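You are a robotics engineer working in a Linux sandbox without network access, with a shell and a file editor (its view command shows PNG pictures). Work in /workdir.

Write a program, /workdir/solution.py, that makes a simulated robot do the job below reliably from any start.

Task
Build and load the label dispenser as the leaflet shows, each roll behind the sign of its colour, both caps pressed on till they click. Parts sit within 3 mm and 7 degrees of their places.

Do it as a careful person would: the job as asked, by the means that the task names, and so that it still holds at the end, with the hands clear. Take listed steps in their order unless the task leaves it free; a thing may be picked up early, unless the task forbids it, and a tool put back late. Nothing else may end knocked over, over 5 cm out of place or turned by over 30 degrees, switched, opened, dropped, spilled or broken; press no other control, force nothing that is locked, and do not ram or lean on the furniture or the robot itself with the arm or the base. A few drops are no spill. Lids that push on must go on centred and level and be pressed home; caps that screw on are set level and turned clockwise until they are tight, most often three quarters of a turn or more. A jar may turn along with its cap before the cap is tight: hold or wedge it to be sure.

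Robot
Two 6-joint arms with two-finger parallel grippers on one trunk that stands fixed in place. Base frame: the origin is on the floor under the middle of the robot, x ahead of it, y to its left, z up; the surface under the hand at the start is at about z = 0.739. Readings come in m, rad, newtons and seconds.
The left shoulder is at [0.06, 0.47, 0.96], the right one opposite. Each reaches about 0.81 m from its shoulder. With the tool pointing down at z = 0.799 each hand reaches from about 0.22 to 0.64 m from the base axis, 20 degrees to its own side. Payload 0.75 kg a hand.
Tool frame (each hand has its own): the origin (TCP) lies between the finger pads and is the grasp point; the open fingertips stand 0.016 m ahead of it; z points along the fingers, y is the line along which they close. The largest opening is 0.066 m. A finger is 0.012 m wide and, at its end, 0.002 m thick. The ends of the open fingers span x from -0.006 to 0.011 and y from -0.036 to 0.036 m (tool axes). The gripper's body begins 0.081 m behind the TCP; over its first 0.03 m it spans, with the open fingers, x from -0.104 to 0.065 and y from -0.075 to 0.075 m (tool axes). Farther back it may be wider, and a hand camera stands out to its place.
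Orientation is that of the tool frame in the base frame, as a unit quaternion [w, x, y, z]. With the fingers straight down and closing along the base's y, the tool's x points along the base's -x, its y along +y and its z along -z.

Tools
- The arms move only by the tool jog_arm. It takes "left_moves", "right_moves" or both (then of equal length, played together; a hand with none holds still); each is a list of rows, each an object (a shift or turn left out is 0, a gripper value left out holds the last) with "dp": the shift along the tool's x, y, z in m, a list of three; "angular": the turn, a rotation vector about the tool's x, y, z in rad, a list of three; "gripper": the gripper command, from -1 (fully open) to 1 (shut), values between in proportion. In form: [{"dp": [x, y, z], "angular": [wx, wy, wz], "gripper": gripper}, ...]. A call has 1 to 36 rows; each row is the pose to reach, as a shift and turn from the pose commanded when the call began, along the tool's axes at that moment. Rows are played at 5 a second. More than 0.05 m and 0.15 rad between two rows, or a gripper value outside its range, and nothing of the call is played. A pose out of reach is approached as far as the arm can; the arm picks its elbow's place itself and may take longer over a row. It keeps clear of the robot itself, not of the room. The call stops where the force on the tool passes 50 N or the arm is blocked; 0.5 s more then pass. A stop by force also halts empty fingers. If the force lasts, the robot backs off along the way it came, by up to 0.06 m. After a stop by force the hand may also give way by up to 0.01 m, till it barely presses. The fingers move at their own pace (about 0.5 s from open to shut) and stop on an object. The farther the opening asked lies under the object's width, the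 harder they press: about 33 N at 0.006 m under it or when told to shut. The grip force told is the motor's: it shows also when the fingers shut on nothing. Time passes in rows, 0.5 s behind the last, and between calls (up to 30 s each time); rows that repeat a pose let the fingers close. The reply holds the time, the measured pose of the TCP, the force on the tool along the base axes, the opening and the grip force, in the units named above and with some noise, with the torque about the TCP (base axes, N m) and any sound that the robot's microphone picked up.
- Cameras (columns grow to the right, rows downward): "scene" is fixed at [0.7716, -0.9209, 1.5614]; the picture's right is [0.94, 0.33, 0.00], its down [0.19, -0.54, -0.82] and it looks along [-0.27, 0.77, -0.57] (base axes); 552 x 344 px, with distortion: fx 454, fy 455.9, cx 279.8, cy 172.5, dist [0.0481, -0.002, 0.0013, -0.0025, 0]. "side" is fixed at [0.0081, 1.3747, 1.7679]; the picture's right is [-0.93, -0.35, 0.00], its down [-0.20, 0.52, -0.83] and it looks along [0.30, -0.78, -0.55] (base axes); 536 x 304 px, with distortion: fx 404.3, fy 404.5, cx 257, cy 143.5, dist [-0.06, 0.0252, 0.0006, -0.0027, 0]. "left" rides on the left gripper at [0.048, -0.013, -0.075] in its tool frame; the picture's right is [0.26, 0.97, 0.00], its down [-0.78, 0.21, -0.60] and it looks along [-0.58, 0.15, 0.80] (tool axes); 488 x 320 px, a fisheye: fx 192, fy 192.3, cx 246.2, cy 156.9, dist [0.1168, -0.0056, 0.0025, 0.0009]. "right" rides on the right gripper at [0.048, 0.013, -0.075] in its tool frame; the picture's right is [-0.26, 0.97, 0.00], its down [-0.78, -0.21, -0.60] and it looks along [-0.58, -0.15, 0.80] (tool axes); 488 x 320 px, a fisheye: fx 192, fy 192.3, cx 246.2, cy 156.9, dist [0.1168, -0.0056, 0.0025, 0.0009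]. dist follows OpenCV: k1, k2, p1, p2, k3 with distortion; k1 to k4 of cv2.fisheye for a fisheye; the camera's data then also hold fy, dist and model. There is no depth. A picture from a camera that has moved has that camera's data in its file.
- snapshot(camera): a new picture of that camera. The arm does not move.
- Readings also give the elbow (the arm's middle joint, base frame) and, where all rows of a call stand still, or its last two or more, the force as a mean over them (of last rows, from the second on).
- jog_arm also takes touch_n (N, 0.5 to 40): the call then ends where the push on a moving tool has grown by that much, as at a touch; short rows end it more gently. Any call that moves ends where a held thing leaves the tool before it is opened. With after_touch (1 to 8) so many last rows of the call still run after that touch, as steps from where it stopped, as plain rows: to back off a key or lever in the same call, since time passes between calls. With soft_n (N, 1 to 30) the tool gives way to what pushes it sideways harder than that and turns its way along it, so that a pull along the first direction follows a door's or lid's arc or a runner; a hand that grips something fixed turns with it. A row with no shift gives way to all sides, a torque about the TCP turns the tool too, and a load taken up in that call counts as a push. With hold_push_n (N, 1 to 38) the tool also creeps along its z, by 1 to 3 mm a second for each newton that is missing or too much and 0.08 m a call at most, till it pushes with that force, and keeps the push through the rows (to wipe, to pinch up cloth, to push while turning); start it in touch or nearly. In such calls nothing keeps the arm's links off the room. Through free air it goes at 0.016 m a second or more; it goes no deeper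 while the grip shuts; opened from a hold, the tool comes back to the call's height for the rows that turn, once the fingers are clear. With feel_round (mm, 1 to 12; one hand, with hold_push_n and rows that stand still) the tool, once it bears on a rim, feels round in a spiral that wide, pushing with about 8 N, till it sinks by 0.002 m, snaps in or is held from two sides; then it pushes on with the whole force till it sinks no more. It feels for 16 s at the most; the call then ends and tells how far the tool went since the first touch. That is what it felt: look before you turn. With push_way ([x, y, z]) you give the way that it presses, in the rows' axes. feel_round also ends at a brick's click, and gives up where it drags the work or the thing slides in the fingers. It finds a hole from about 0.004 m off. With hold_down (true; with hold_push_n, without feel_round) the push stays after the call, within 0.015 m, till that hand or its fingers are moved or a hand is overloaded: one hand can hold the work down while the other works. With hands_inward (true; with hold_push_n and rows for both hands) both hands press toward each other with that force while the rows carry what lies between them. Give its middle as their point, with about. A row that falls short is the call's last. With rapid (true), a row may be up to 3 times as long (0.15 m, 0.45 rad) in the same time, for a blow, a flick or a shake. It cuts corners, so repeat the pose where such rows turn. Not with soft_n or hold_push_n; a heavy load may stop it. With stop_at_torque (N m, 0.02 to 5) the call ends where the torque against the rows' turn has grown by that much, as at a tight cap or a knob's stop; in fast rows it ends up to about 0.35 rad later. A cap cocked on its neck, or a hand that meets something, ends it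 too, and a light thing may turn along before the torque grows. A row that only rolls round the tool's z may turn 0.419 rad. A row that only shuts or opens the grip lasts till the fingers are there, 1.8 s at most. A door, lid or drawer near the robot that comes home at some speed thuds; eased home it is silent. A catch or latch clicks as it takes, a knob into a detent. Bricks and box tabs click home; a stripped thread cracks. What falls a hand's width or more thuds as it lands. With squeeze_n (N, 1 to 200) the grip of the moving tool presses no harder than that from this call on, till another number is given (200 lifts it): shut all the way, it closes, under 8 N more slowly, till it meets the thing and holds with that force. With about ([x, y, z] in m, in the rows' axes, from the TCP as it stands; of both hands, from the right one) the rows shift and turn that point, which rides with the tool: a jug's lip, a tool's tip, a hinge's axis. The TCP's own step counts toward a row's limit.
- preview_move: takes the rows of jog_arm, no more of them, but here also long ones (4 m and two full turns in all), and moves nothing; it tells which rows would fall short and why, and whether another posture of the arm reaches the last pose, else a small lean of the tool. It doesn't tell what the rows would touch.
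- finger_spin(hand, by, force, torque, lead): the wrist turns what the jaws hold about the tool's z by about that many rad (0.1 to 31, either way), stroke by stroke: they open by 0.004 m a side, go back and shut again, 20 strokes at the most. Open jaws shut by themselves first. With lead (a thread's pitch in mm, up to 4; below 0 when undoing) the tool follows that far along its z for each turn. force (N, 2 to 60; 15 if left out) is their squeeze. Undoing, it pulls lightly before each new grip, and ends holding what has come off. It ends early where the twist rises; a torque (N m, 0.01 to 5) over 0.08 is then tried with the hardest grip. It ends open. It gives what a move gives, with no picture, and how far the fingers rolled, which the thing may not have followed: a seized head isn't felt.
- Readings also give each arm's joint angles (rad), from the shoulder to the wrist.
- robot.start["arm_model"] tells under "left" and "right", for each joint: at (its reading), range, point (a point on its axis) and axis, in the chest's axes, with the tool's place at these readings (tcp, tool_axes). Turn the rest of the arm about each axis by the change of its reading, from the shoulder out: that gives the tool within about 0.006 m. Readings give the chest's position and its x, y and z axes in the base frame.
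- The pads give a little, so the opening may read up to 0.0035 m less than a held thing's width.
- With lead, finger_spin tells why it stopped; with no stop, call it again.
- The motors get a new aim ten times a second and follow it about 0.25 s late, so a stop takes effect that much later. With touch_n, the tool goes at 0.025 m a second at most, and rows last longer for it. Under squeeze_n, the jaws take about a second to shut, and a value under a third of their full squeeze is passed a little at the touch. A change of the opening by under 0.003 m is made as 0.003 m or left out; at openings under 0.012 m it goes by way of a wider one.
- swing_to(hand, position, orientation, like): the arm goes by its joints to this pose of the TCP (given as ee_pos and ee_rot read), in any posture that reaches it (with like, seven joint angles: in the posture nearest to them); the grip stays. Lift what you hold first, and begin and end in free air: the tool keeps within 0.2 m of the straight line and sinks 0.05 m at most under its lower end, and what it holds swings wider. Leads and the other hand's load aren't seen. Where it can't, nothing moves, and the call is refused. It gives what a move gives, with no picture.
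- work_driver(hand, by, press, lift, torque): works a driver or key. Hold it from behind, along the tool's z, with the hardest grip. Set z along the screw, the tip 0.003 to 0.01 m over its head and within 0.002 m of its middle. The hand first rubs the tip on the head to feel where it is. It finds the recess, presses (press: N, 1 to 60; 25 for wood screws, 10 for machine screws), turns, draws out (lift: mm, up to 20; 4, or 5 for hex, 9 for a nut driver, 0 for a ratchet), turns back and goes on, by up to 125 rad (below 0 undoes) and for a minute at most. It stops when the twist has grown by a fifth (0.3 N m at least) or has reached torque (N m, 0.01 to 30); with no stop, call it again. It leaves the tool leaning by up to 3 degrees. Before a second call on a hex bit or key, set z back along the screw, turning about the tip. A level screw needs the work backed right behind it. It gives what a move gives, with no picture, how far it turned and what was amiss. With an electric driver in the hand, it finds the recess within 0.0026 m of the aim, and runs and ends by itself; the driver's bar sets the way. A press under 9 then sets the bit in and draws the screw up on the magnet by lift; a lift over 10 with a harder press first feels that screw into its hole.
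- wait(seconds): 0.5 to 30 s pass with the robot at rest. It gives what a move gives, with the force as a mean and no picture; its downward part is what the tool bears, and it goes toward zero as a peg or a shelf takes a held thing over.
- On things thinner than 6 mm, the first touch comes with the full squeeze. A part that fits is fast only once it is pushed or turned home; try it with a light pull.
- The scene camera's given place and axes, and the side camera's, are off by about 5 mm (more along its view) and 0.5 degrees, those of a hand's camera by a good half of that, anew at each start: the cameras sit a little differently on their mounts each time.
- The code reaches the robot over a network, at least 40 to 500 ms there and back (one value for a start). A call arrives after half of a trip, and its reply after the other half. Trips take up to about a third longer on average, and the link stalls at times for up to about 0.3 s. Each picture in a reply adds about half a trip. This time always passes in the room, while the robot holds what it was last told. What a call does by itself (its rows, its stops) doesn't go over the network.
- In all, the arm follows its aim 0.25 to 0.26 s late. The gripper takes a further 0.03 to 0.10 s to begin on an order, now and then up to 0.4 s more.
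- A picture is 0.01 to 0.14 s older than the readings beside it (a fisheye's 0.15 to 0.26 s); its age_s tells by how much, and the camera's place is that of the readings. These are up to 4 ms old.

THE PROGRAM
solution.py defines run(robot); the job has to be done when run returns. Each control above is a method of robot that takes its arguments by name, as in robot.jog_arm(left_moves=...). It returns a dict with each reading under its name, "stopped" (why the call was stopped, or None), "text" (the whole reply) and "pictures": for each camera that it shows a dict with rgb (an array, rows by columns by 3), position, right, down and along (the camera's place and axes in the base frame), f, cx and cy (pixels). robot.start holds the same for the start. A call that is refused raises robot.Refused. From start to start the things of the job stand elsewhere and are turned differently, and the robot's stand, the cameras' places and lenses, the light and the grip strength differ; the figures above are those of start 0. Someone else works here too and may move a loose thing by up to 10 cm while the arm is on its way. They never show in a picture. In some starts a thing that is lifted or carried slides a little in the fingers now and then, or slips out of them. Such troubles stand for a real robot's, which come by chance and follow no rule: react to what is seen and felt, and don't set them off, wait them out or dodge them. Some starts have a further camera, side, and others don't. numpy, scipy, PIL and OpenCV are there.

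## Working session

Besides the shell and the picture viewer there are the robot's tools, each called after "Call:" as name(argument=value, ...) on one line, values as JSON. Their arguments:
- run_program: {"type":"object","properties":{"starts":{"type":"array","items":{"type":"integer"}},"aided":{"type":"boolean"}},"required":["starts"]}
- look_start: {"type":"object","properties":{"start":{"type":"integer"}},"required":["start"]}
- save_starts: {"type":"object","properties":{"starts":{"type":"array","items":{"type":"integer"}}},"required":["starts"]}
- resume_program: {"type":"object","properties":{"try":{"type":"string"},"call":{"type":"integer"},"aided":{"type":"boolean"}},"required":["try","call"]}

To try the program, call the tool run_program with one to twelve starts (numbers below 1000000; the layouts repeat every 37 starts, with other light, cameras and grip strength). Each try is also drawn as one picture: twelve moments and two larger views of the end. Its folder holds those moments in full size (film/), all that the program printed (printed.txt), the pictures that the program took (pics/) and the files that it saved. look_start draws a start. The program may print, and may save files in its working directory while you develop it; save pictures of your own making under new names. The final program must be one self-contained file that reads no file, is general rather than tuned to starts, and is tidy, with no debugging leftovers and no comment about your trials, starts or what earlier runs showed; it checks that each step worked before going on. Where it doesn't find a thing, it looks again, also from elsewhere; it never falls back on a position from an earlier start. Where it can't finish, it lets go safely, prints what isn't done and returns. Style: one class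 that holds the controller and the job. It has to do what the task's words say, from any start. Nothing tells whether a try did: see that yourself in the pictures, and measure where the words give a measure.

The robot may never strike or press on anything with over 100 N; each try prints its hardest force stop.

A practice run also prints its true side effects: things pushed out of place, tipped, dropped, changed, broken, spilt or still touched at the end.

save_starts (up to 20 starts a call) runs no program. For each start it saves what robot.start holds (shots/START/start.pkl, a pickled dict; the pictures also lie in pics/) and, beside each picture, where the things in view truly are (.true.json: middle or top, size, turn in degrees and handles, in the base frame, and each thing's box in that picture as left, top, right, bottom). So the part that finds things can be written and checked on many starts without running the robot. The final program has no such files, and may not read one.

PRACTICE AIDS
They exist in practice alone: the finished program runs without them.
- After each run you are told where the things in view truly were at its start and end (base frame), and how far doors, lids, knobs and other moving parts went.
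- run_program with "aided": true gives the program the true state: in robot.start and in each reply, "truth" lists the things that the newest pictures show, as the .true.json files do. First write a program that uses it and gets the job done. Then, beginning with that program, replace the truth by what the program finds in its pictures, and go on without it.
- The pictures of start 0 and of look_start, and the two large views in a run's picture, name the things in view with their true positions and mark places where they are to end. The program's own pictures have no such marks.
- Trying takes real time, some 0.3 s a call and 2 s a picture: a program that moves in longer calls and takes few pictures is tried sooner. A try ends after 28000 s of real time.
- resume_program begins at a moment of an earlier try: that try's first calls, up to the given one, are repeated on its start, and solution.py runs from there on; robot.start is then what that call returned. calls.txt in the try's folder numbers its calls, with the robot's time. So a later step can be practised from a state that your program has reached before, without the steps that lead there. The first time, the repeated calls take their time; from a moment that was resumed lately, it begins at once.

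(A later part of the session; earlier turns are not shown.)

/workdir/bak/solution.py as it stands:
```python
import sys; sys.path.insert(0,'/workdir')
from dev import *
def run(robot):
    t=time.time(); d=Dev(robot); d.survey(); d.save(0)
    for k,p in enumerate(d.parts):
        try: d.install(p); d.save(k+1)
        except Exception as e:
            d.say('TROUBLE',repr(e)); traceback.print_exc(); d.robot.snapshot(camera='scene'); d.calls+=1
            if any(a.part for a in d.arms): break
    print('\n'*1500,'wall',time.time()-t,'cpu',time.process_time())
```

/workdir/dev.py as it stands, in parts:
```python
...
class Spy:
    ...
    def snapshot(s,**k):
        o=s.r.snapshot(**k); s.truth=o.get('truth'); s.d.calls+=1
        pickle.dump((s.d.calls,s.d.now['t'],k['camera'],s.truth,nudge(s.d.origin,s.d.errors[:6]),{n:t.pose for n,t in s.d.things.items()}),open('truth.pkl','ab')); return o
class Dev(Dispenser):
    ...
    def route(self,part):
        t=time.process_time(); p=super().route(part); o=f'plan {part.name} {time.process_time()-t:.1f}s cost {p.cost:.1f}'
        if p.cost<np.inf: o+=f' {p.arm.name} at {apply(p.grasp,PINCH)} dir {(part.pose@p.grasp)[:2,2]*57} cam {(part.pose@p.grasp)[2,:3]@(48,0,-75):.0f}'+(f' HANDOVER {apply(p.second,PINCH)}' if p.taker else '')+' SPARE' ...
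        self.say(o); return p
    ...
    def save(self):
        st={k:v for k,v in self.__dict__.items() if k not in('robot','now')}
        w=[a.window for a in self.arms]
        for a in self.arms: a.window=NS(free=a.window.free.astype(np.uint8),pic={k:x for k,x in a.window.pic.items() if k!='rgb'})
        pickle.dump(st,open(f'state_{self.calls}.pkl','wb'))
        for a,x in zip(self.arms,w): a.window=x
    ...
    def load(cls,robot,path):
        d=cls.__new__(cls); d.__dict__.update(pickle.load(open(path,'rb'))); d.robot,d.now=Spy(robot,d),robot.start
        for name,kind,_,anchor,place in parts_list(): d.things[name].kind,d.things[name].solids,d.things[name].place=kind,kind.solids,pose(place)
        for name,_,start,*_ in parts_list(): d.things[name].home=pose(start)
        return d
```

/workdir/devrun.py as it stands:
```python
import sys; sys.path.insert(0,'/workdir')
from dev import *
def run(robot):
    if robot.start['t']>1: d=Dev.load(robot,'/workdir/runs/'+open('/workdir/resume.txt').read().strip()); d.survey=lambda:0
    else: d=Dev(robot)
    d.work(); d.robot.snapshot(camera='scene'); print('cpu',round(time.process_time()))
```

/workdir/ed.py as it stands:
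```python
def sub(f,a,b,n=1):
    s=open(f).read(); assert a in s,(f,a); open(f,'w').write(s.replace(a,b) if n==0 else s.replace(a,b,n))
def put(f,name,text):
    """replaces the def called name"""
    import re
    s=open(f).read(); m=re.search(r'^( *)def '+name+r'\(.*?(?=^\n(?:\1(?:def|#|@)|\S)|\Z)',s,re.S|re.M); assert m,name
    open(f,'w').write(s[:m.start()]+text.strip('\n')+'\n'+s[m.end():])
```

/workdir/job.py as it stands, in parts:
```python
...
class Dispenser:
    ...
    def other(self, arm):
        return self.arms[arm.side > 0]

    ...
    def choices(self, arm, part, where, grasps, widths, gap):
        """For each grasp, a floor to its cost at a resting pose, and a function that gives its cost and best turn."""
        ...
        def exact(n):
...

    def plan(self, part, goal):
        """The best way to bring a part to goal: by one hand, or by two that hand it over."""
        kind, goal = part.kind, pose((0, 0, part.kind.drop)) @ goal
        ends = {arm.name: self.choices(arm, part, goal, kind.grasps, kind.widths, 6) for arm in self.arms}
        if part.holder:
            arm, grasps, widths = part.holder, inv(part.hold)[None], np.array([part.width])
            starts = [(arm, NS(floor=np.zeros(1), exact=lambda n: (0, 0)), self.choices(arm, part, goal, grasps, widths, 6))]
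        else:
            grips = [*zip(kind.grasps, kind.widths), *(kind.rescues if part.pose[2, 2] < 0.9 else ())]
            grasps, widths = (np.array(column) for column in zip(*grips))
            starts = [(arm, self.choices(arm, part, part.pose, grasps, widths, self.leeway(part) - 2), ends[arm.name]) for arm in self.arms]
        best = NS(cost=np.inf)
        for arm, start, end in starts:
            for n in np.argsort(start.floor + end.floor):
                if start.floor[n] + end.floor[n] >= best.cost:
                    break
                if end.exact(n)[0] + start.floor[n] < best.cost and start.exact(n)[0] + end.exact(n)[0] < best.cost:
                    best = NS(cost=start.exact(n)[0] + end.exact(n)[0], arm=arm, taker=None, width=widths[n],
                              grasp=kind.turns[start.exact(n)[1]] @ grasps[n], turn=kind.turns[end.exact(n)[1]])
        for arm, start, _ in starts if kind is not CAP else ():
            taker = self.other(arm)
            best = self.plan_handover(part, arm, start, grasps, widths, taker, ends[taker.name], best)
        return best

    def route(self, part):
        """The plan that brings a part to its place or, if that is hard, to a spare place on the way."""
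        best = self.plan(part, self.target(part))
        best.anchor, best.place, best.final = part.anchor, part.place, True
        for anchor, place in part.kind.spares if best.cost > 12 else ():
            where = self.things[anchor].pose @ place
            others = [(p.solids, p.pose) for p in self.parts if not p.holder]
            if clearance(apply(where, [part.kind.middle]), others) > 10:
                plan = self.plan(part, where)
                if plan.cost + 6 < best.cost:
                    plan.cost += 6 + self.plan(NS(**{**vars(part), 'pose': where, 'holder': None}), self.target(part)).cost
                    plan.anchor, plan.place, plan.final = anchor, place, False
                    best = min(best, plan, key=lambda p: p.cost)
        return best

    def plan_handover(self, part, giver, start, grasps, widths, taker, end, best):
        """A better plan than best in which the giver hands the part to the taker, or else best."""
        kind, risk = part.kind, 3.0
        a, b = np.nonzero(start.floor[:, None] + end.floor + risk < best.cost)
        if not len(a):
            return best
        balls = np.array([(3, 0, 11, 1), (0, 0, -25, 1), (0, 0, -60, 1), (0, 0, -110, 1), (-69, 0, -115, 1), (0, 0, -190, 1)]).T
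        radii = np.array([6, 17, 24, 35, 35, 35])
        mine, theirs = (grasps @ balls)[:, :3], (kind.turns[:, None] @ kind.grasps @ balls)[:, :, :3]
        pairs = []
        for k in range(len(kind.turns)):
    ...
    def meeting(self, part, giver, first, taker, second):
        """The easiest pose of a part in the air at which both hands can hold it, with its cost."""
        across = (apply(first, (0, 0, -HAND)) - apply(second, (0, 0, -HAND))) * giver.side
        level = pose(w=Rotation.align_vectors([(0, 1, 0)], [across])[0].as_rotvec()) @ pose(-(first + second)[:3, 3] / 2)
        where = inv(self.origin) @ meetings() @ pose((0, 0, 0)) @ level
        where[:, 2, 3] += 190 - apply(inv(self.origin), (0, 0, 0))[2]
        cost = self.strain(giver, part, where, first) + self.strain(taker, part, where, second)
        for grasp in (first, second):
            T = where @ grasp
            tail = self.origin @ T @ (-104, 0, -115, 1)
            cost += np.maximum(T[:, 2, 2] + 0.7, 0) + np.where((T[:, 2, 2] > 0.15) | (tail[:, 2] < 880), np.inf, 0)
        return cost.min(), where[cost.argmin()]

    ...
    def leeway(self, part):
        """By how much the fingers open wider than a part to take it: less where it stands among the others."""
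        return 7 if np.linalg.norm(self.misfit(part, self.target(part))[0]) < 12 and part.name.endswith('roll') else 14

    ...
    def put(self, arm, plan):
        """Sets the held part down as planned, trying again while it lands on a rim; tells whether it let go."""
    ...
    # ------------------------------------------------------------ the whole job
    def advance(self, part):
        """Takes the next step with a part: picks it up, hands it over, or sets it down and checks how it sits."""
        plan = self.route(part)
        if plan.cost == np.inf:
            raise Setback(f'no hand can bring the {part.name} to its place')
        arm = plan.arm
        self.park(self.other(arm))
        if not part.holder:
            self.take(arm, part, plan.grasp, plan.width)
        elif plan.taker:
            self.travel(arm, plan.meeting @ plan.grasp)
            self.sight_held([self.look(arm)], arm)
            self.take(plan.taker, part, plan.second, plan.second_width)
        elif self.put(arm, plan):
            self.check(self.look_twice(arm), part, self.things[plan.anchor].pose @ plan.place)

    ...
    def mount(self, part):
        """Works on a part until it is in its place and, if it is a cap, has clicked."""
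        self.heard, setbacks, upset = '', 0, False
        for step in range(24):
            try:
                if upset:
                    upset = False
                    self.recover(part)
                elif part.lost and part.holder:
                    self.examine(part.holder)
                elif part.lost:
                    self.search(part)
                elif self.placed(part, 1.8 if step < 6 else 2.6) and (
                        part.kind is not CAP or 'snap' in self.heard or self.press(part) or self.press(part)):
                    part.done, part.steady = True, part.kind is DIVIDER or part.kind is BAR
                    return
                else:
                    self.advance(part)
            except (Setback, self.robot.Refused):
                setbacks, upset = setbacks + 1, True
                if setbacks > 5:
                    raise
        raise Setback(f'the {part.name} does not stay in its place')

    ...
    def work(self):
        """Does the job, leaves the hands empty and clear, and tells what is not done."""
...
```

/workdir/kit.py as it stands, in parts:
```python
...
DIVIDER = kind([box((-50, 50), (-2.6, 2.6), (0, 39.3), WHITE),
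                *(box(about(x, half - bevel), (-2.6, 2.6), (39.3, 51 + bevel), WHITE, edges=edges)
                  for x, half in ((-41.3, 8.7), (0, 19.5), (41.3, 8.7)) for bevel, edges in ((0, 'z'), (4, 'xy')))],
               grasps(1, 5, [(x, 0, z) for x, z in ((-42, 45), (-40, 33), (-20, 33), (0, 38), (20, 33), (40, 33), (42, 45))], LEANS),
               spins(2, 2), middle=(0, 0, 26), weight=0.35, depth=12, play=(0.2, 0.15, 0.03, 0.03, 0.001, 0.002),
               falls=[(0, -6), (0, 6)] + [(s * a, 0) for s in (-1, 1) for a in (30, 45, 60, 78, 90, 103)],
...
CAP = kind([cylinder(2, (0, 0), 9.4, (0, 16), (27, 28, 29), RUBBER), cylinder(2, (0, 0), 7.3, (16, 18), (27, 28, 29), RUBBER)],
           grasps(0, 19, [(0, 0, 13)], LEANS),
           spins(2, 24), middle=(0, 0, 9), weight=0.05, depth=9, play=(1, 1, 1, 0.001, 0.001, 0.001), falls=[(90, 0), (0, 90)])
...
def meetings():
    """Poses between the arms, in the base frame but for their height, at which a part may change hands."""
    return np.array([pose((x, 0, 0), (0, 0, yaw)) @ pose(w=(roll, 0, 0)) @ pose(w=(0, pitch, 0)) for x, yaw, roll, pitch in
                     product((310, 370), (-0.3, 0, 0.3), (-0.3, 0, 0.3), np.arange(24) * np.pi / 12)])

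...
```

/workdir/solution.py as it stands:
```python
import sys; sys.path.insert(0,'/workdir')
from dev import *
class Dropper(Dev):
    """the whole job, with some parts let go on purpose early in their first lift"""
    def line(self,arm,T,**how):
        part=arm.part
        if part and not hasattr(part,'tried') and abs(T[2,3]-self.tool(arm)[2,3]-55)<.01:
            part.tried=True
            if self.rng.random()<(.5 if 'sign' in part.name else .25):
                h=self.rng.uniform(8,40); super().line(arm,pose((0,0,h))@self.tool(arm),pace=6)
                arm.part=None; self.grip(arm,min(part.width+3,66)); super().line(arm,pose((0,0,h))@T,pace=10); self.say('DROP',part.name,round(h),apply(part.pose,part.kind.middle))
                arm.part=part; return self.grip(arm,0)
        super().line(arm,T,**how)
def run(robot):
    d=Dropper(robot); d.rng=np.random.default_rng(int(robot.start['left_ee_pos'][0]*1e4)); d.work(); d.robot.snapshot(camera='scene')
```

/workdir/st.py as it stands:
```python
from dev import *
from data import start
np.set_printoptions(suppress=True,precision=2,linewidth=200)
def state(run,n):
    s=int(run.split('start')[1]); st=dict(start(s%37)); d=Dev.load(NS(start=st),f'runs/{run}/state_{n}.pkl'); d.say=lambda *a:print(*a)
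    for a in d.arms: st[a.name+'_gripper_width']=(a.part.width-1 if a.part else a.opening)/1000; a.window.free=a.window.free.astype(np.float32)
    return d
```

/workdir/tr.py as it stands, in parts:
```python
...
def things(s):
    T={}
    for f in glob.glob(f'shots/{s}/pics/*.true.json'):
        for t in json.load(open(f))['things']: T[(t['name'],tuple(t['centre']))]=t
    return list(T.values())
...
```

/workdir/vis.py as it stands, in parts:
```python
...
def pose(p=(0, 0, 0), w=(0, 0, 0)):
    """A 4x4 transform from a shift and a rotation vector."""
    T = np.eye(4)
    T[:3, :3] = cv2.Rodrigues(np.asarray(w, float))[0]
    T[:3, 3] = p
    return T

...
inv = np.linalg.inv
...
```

```bash
cd /workdir && mkdir -p bak/r023 && cp vis.py kin.py kit.py job.py dev.py bak/r023/ && python3 - <<'E'
from ed import *
put('job.py','plan','''    def plan(self, part, goal):
        """The best way to bring a part to goal: by one hand, or by two that hand it over."""
        kind, goal = part.kind, pose((0, 0, part.kind.drop)) @ goal
        if part.holder:
            grasps, widths = inv(part.hold)[None], np.array([part.width])
            starts = [(part.holder, NS(floor=np.zeros(1), exact=lambda n: (0, 0)))]
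        else:
            grips = [*zip(kind.grasps, kind.widths), *(kind.rescues if part.pose[2, 2] < 0.9 else ())]
            grasps, widths = (np.array(column) for column in zip(*grips))
            starts = [(arm, self.choices(arm, part, part.pose, grasps, widths, self.leeway(part) - 2)) for arm in self.arms]
        best = NS(cost=np.inf)
        for arm, start in starts:
            end = self.choices(arm, part, goal, grasps, widths, 6)
            for n in np.argsort(start.floor + end.floor):
                if start.floor[n] + end.floor[n] >= best.cost:
                    break
                if end.exact(n)[0] + start.floor[n] < best.cost and start.exact(n)[0] + end.exact(n)[0] < best.cost:
                    best = NS(cost=start.exact(n)[0] + end.exact(n)[0], arm=arm, taker=None, width=widths[n],
                              grasp=kind.turns[start.exact(n)[1]] @ grasps[n], turn=kind.turns[end.exact(n)[1]])
        for arm, start in starts if kind is not CAP else ():
            end = self.choices(self.other(arm), part, goal, kind.grasps, kind.widths, 6)
            best = self.plan_handover(part, arm, start, grasps, widths, end, best)
        return best
''')
sub('job.py','''    def plan_handover(self, part, giver, start, grasps, widths, taker, end, best):
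        """A better plan than best in which the giver hands the part to the taker, or else best."""
        kind, risk = part.kind, 3.0''','''    def plan_handover(self, part, giver, start, grasps, widths, end, best):
        """A better plan than best in which the giver hands the part to the other hand, or else best."""
        kind, taker, risk = part.kind, self.other(giver), 3.0''')
sub('job.py','meetings() @ pose((0, 0, 0)) @ level','meetings() @ level')
sub('job.py','best.anchor, best.place, best.final = part.anchor, part.place, True','best.anchor, best.place = part.anchor, part.place')
sub('job.py','plan.anchor, plan.place, plan.final = anchor, place, False','plan.anchor, plan.place = anchor, place')
sub('dev.py',"' SPARE'*(not p.final)","' SPARE'*(p.place is not part.place)")
E
ls runs/023_start17/state* runs/023_start21/state* runs/023_start25/state*
OMP_NUM_THREADS=1 python3 - <<'E'
from st import *
for r,n,p in (('023_start17',88,'divider 2'),('023_start21',126,'divider 3'),('023_start25',127,'divider 3')):
    d=state(r,n); d.route(d.things[p])
E
```

```text
runs/023_start17/state_18.pkl
runs/023_start17/state_27.pkl
runs/023_start17/state_44.pkl
runs/023_start17/state_67.pkl
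runs/023_start17/state_88.pkl
runs/023_start21/state_103.pkl
runs/023_start21/state_126.pkl
runs/023_start21/state_18.pkl
runs/023_start21/state_28.pkl
runs/023_start21/state_51.pkl
runs/023_start21/state_72.pkl
runs/023_start21/state_80.pkl
runs/023_start25/state_107.pkl
runs/023_start25/state_127.pkl
runs/023_start25/state_18.pkl
runs/023_start25/state_27.pkl
runs/023_start25/state_42.pkl
runs/023_start25/state_49.pkl
runs/023_start25/state_72.pkl
runs/023_start25/state_84.pkl
plan divider 2 3.4s cost inf
plan divider 3 7.8s cost 25.2 left at [-10.    8.   27.5] dir [ 1.57 16.94] cam 73 HANDOVER [20. -0. 33.]
plan divider 3 11.3s cost inf
```

```bash
cd /workdir && python3 - <<'E'
from ed import *
sub('job.py','''    def advance(self, part):
        """Takes the next step with a part: picks it up, hands it over, or sets it down and checks how it sits."""
        plan = self.route(part)
''','''    def postpone(self, part):
        """Lets a divider that still stands take the turn of a fallen one, which it may hem in; tells whether one did."""
        for twin in self.parts if part.kind is DIVIDER and part.pose[2, 2] < 0.9 and not part.holder else ():
            if twin.kind is DIVIDER and twin.pose[2, 2] > 0.9 and not twin.done:
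                part.pose, part.home, twin.pose, twin.home = twin.pose, twin.home, part.pose, part.home
                part.lost, twin.lost, twin.steady = True, True, False
                return True
        return False

    def advance(self, part):
        """Takes the next step with a part: picks it up, hands it over, or sets it down and checks how it sits."""
        plan = self.route(part)
''')
sub('job.py','''                else:
                    self.advance(part)
''','''                elif not self.postpone(part):
                    self.advance(part)
''')
E
cp devrun.py solution.py; echo 023_start17/state_88.pkl > resume.txt; tail -3 runs/023_start17/calls.txt; tail -2 runs/023_start25/calls.txt
```

```text
86 272.0 s jog_arm
87 278.5 s jog_arm
88 278.7 s snapshot
126 355.6 s jog_arm
127 355.7 s snapshot
```

```bash
cd /workdir && cat > devrun.py <<'E'
import sys; sys.path.insert(0,'/workdir')
from dev import *
def run(robot):
    if robot.start['t']>1:
        def when(l):
            r,n=l.split()[:2]; return float(open(f'/workdir/runs/{r}/calls.txt').read().split('\n'+n+' ')[1].split()[0])
        r,n,*last=min(open('/workdir/resume.txt').read().strip().split('\n'),key=lambda l:abs(when(l)-robot.start['t'])).split()
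        d=Dev.load(robot,f'/workdir/runs/{r}/state_{n}.pkl')
        if last: d.build=lambda: [d.mount(p) for p in d.parts[:int(last[0])] if not p.done]
        else:
            d.survey=lambda:0; m=d.mount; d.mount=lambda p: p.done or m(p)
    else: d=Dev(robot)
    d.work(); d.robot.snapshot(camera='scene'); print('cpu',round(time.process_time()))
E
sed -i "s/if k not in('robot','now')}/if k not in('robot','now','build','survey','mount')}/" dev.py
cp devrun.py solution.py; printf '023_start17 88 4\n023_start25 127 4\n023_start21 126 4\n' > resume.txt
```

```text
(no output)
```

Call:
resume_program(try="023_start17", call=88, aided=true)

```text
start 17: the program ran to its end; ended at 738 s after 153 calls; force stops 0; side effects: none; picture: runs/024_start17/film.png
truly, at the start (base frame, m): divider plate middle [0.469, 0.293, 0.784], turned -86.0 degrees; divider plate middle [0.472, 0.248, 0.784], turned -86.0 degrees; divider plate middle [0.476, 0.204, 0.784], turned -86.0 degrees; divider plate middle [0.479, 0.159, 0.784], turned -86.0 degrees; roller middle [0.301, 0.213, 0.772], turned -86.0 degrees; roller middle [0.357, 0.217, 0.772], turned -86.0 degrees; sticker roll middle [0.522, -0.297, 0.791], turned -86.0 degrees; lane sign middle [0.423, -0.379, 0.774], turned -86.0 degrees; sticker roll middle [0.529, -0.382, 0.791], turned -86.0 degrees; lane sign middle [0.412, -0.23, 0.774], turned -86.0 degrees; sticker roll middle [0.516, -0.212, 0.791], turned -86.0 degrees; lane sign middle [0.418, -0.305, 0.774], turned -86.0 degrees; guide bar middle [0.313, -0.047, 0.77], turned -86.0 degrees; push cap middle [0.348, -0.225, 0.765], turned 79.0 degrees; push cap middle [0.338, -0.315, 0.765], turned -86.0 degrees; dispenser kit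 board middle [0.418, -0.039, 0.758], turned -86.0 degrees
truly, at the end (base frame, m): divider plate middle [0.48, -0.004, 0.79], turned -86.0 degrees; divider plate middle [0.485, -0.064, 0.79], turned 94.0 degrees; divider plate middle [0.476, 0.056, 0.79], turned -86.0 degrees; divider plate middle [0.489, -0.124, 0.79], turned 94.0 degrees; roller middle [0.301, 0.213, 0.772], turned -86.0 degrees; roller middle [0.357, 0.217, 0.772], turned -86.0 degrees; sticker roll middle [0.522, -0.297, 0.791], turned -86.0 degrees; lane sign middle [0.423, -0.379, 0.774], turned -86.0 degrees; sticker roll middle [0.529, -0.382, 0.791], turned -86.0 degrees; lane sign middle [0.412, -0.23, 0.774], turned -86.0 degrees; sticker roll middle [0.516, -0.212, 0.791], turned -86.0 degrees; lane sign middle [0.418, -0.305, 0.774], turned -86.0 degrees; guide bar middle [0.313, -0.047, 0.77], turned -86.0 degrees; push cap middle [0.348, -0.225, 0.765], turned 79.0 degrees; push cap middle [0.338, -0.315, 0.765], turned -86.0 degrees; red t-shirt middle [0.651, 0.488, 0.781], its own corners (two of the hem, then the upper outer ends) [[0.584, 0.49, 0.75], [0.645, 0.488, 0.75], [0.692, 0.401, 0.752], [0.59, 0.546, 0.749]], the middle of its top edge [0.755, 0.472, 0.75], 19% lying open
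Not done: far roller, near roller, guide bar, left cap, right cap, yellow roll, red roll, green roll, red sign, yellow sign, green sign.
cpu 64
```

Call:
resume_program(try="023_start25", call=127, aided=true)

```text
start 25: the program ran to its end; ended at 690 s after 113 calls; force stops 0; side effects: none; picture: runs/025_start25/film.png
truly, at the start (base frame, m): divider plate middle [0.469, 0.329, 0.776], turned -88.0 degrees; divider plate middle [0.47, 0.284, 0.776], turned -88.0 degrees; divider plate middle [0.472, 0.239, 0.776], turned -88.0 degrees; divider plate middle [0.473, 0.194, 0.776], turned -88.0 degrees; roller middle [0.298, 0.256, 0.764], turned -88.0 degrees; roller middle [0.354, 0.258, 0.764], turned -88.0 degrees; sticker roll middle [0.498, -0.263, 0.783], turned -88.0 degrees; lane sign middle [0.395, -0.341, 0.766], turned -88.0 degrees; sticker roll middle [0.501, -0.348, 0.783], turned -88.0 degrees; lane sign middle [0.391, -0.191, 0.766], turned -88.0 degrees; sticker roll middle [0.495, -0.178, 0.783], turned -88.0 degrees; lane sign middle [0.393, -0.266, 0.766], turned -88.0 degrees; guide bar middle [0.299, -0.004, 0.762], turned -88.0 degrees; push cap middle [0.311, -0.204, 0.757], turned -88.0 degrees; push cap middle [0.313, -0.274, 0.757], turned -88.0 degrees; dispenser kit board middle [0.404, -0.001, 0.75], turned -88.0 degrees
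truly, at the end (base frame, m): divider plate middle [0.468, 0.031, 0.782], turned -88.0 degrees; divider plate middle [0.466, 0.091, 0.782], turned -88.0 degrees; divider plate middle [0.469, -0.029, 0.782], turned -88.0 degrees; divider plate middle [0.471, -0.088, 0.782], turned 92.0 degrees; roller middle [0.298, 0.256, 0.764], turned -88.0 degrees; roller middle [0.354, 0.258, 0.764], turned -88.0 degrees; sticker roll middle [0.498, -0.263, 0.783], turned -88.0 degrees; lane sign middle [0.395, -0.341, 0.766], turned -88.0 degrees; sticker roll middle [0.501, -0.348, 0.783], turned -88.0 degrees; lane sign middle [0.391, -0.191, 0.766], turned -88.0 degrees; sticker roll middle [0.495, -0.178, 0.783], turned -88.0 degrees; lane sign middle [0.393, -0.266, 0.766], turned -88.0 degrees; guide bar middle [0.3, -0.004, 0.762], turned -88.0 degrees; push cap middle [0.311, -0.204, 0.757], turned -88.0 degrees; push cap middle [0.313, -0.274, 0.757], turned -88.0 degrees; red t-shirt middle [0.659, 0.516, 0.773], its own corners (two of the hem, then the upper outer ends) [[0.591, 0.521, 0.742], [0.653, 0.516, 0.742], [0.696, 0.427, 0.744], [0.6, 0.577, 0.741]], the middle of its top edge [0.762, 0.496, 0.742], 19% lying open
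Not done: far roller, near roller, guide bar, left cap, right cap, yellow roll, red roll, green roll, red sign, yellow sign, green sign.
cpu 59
```

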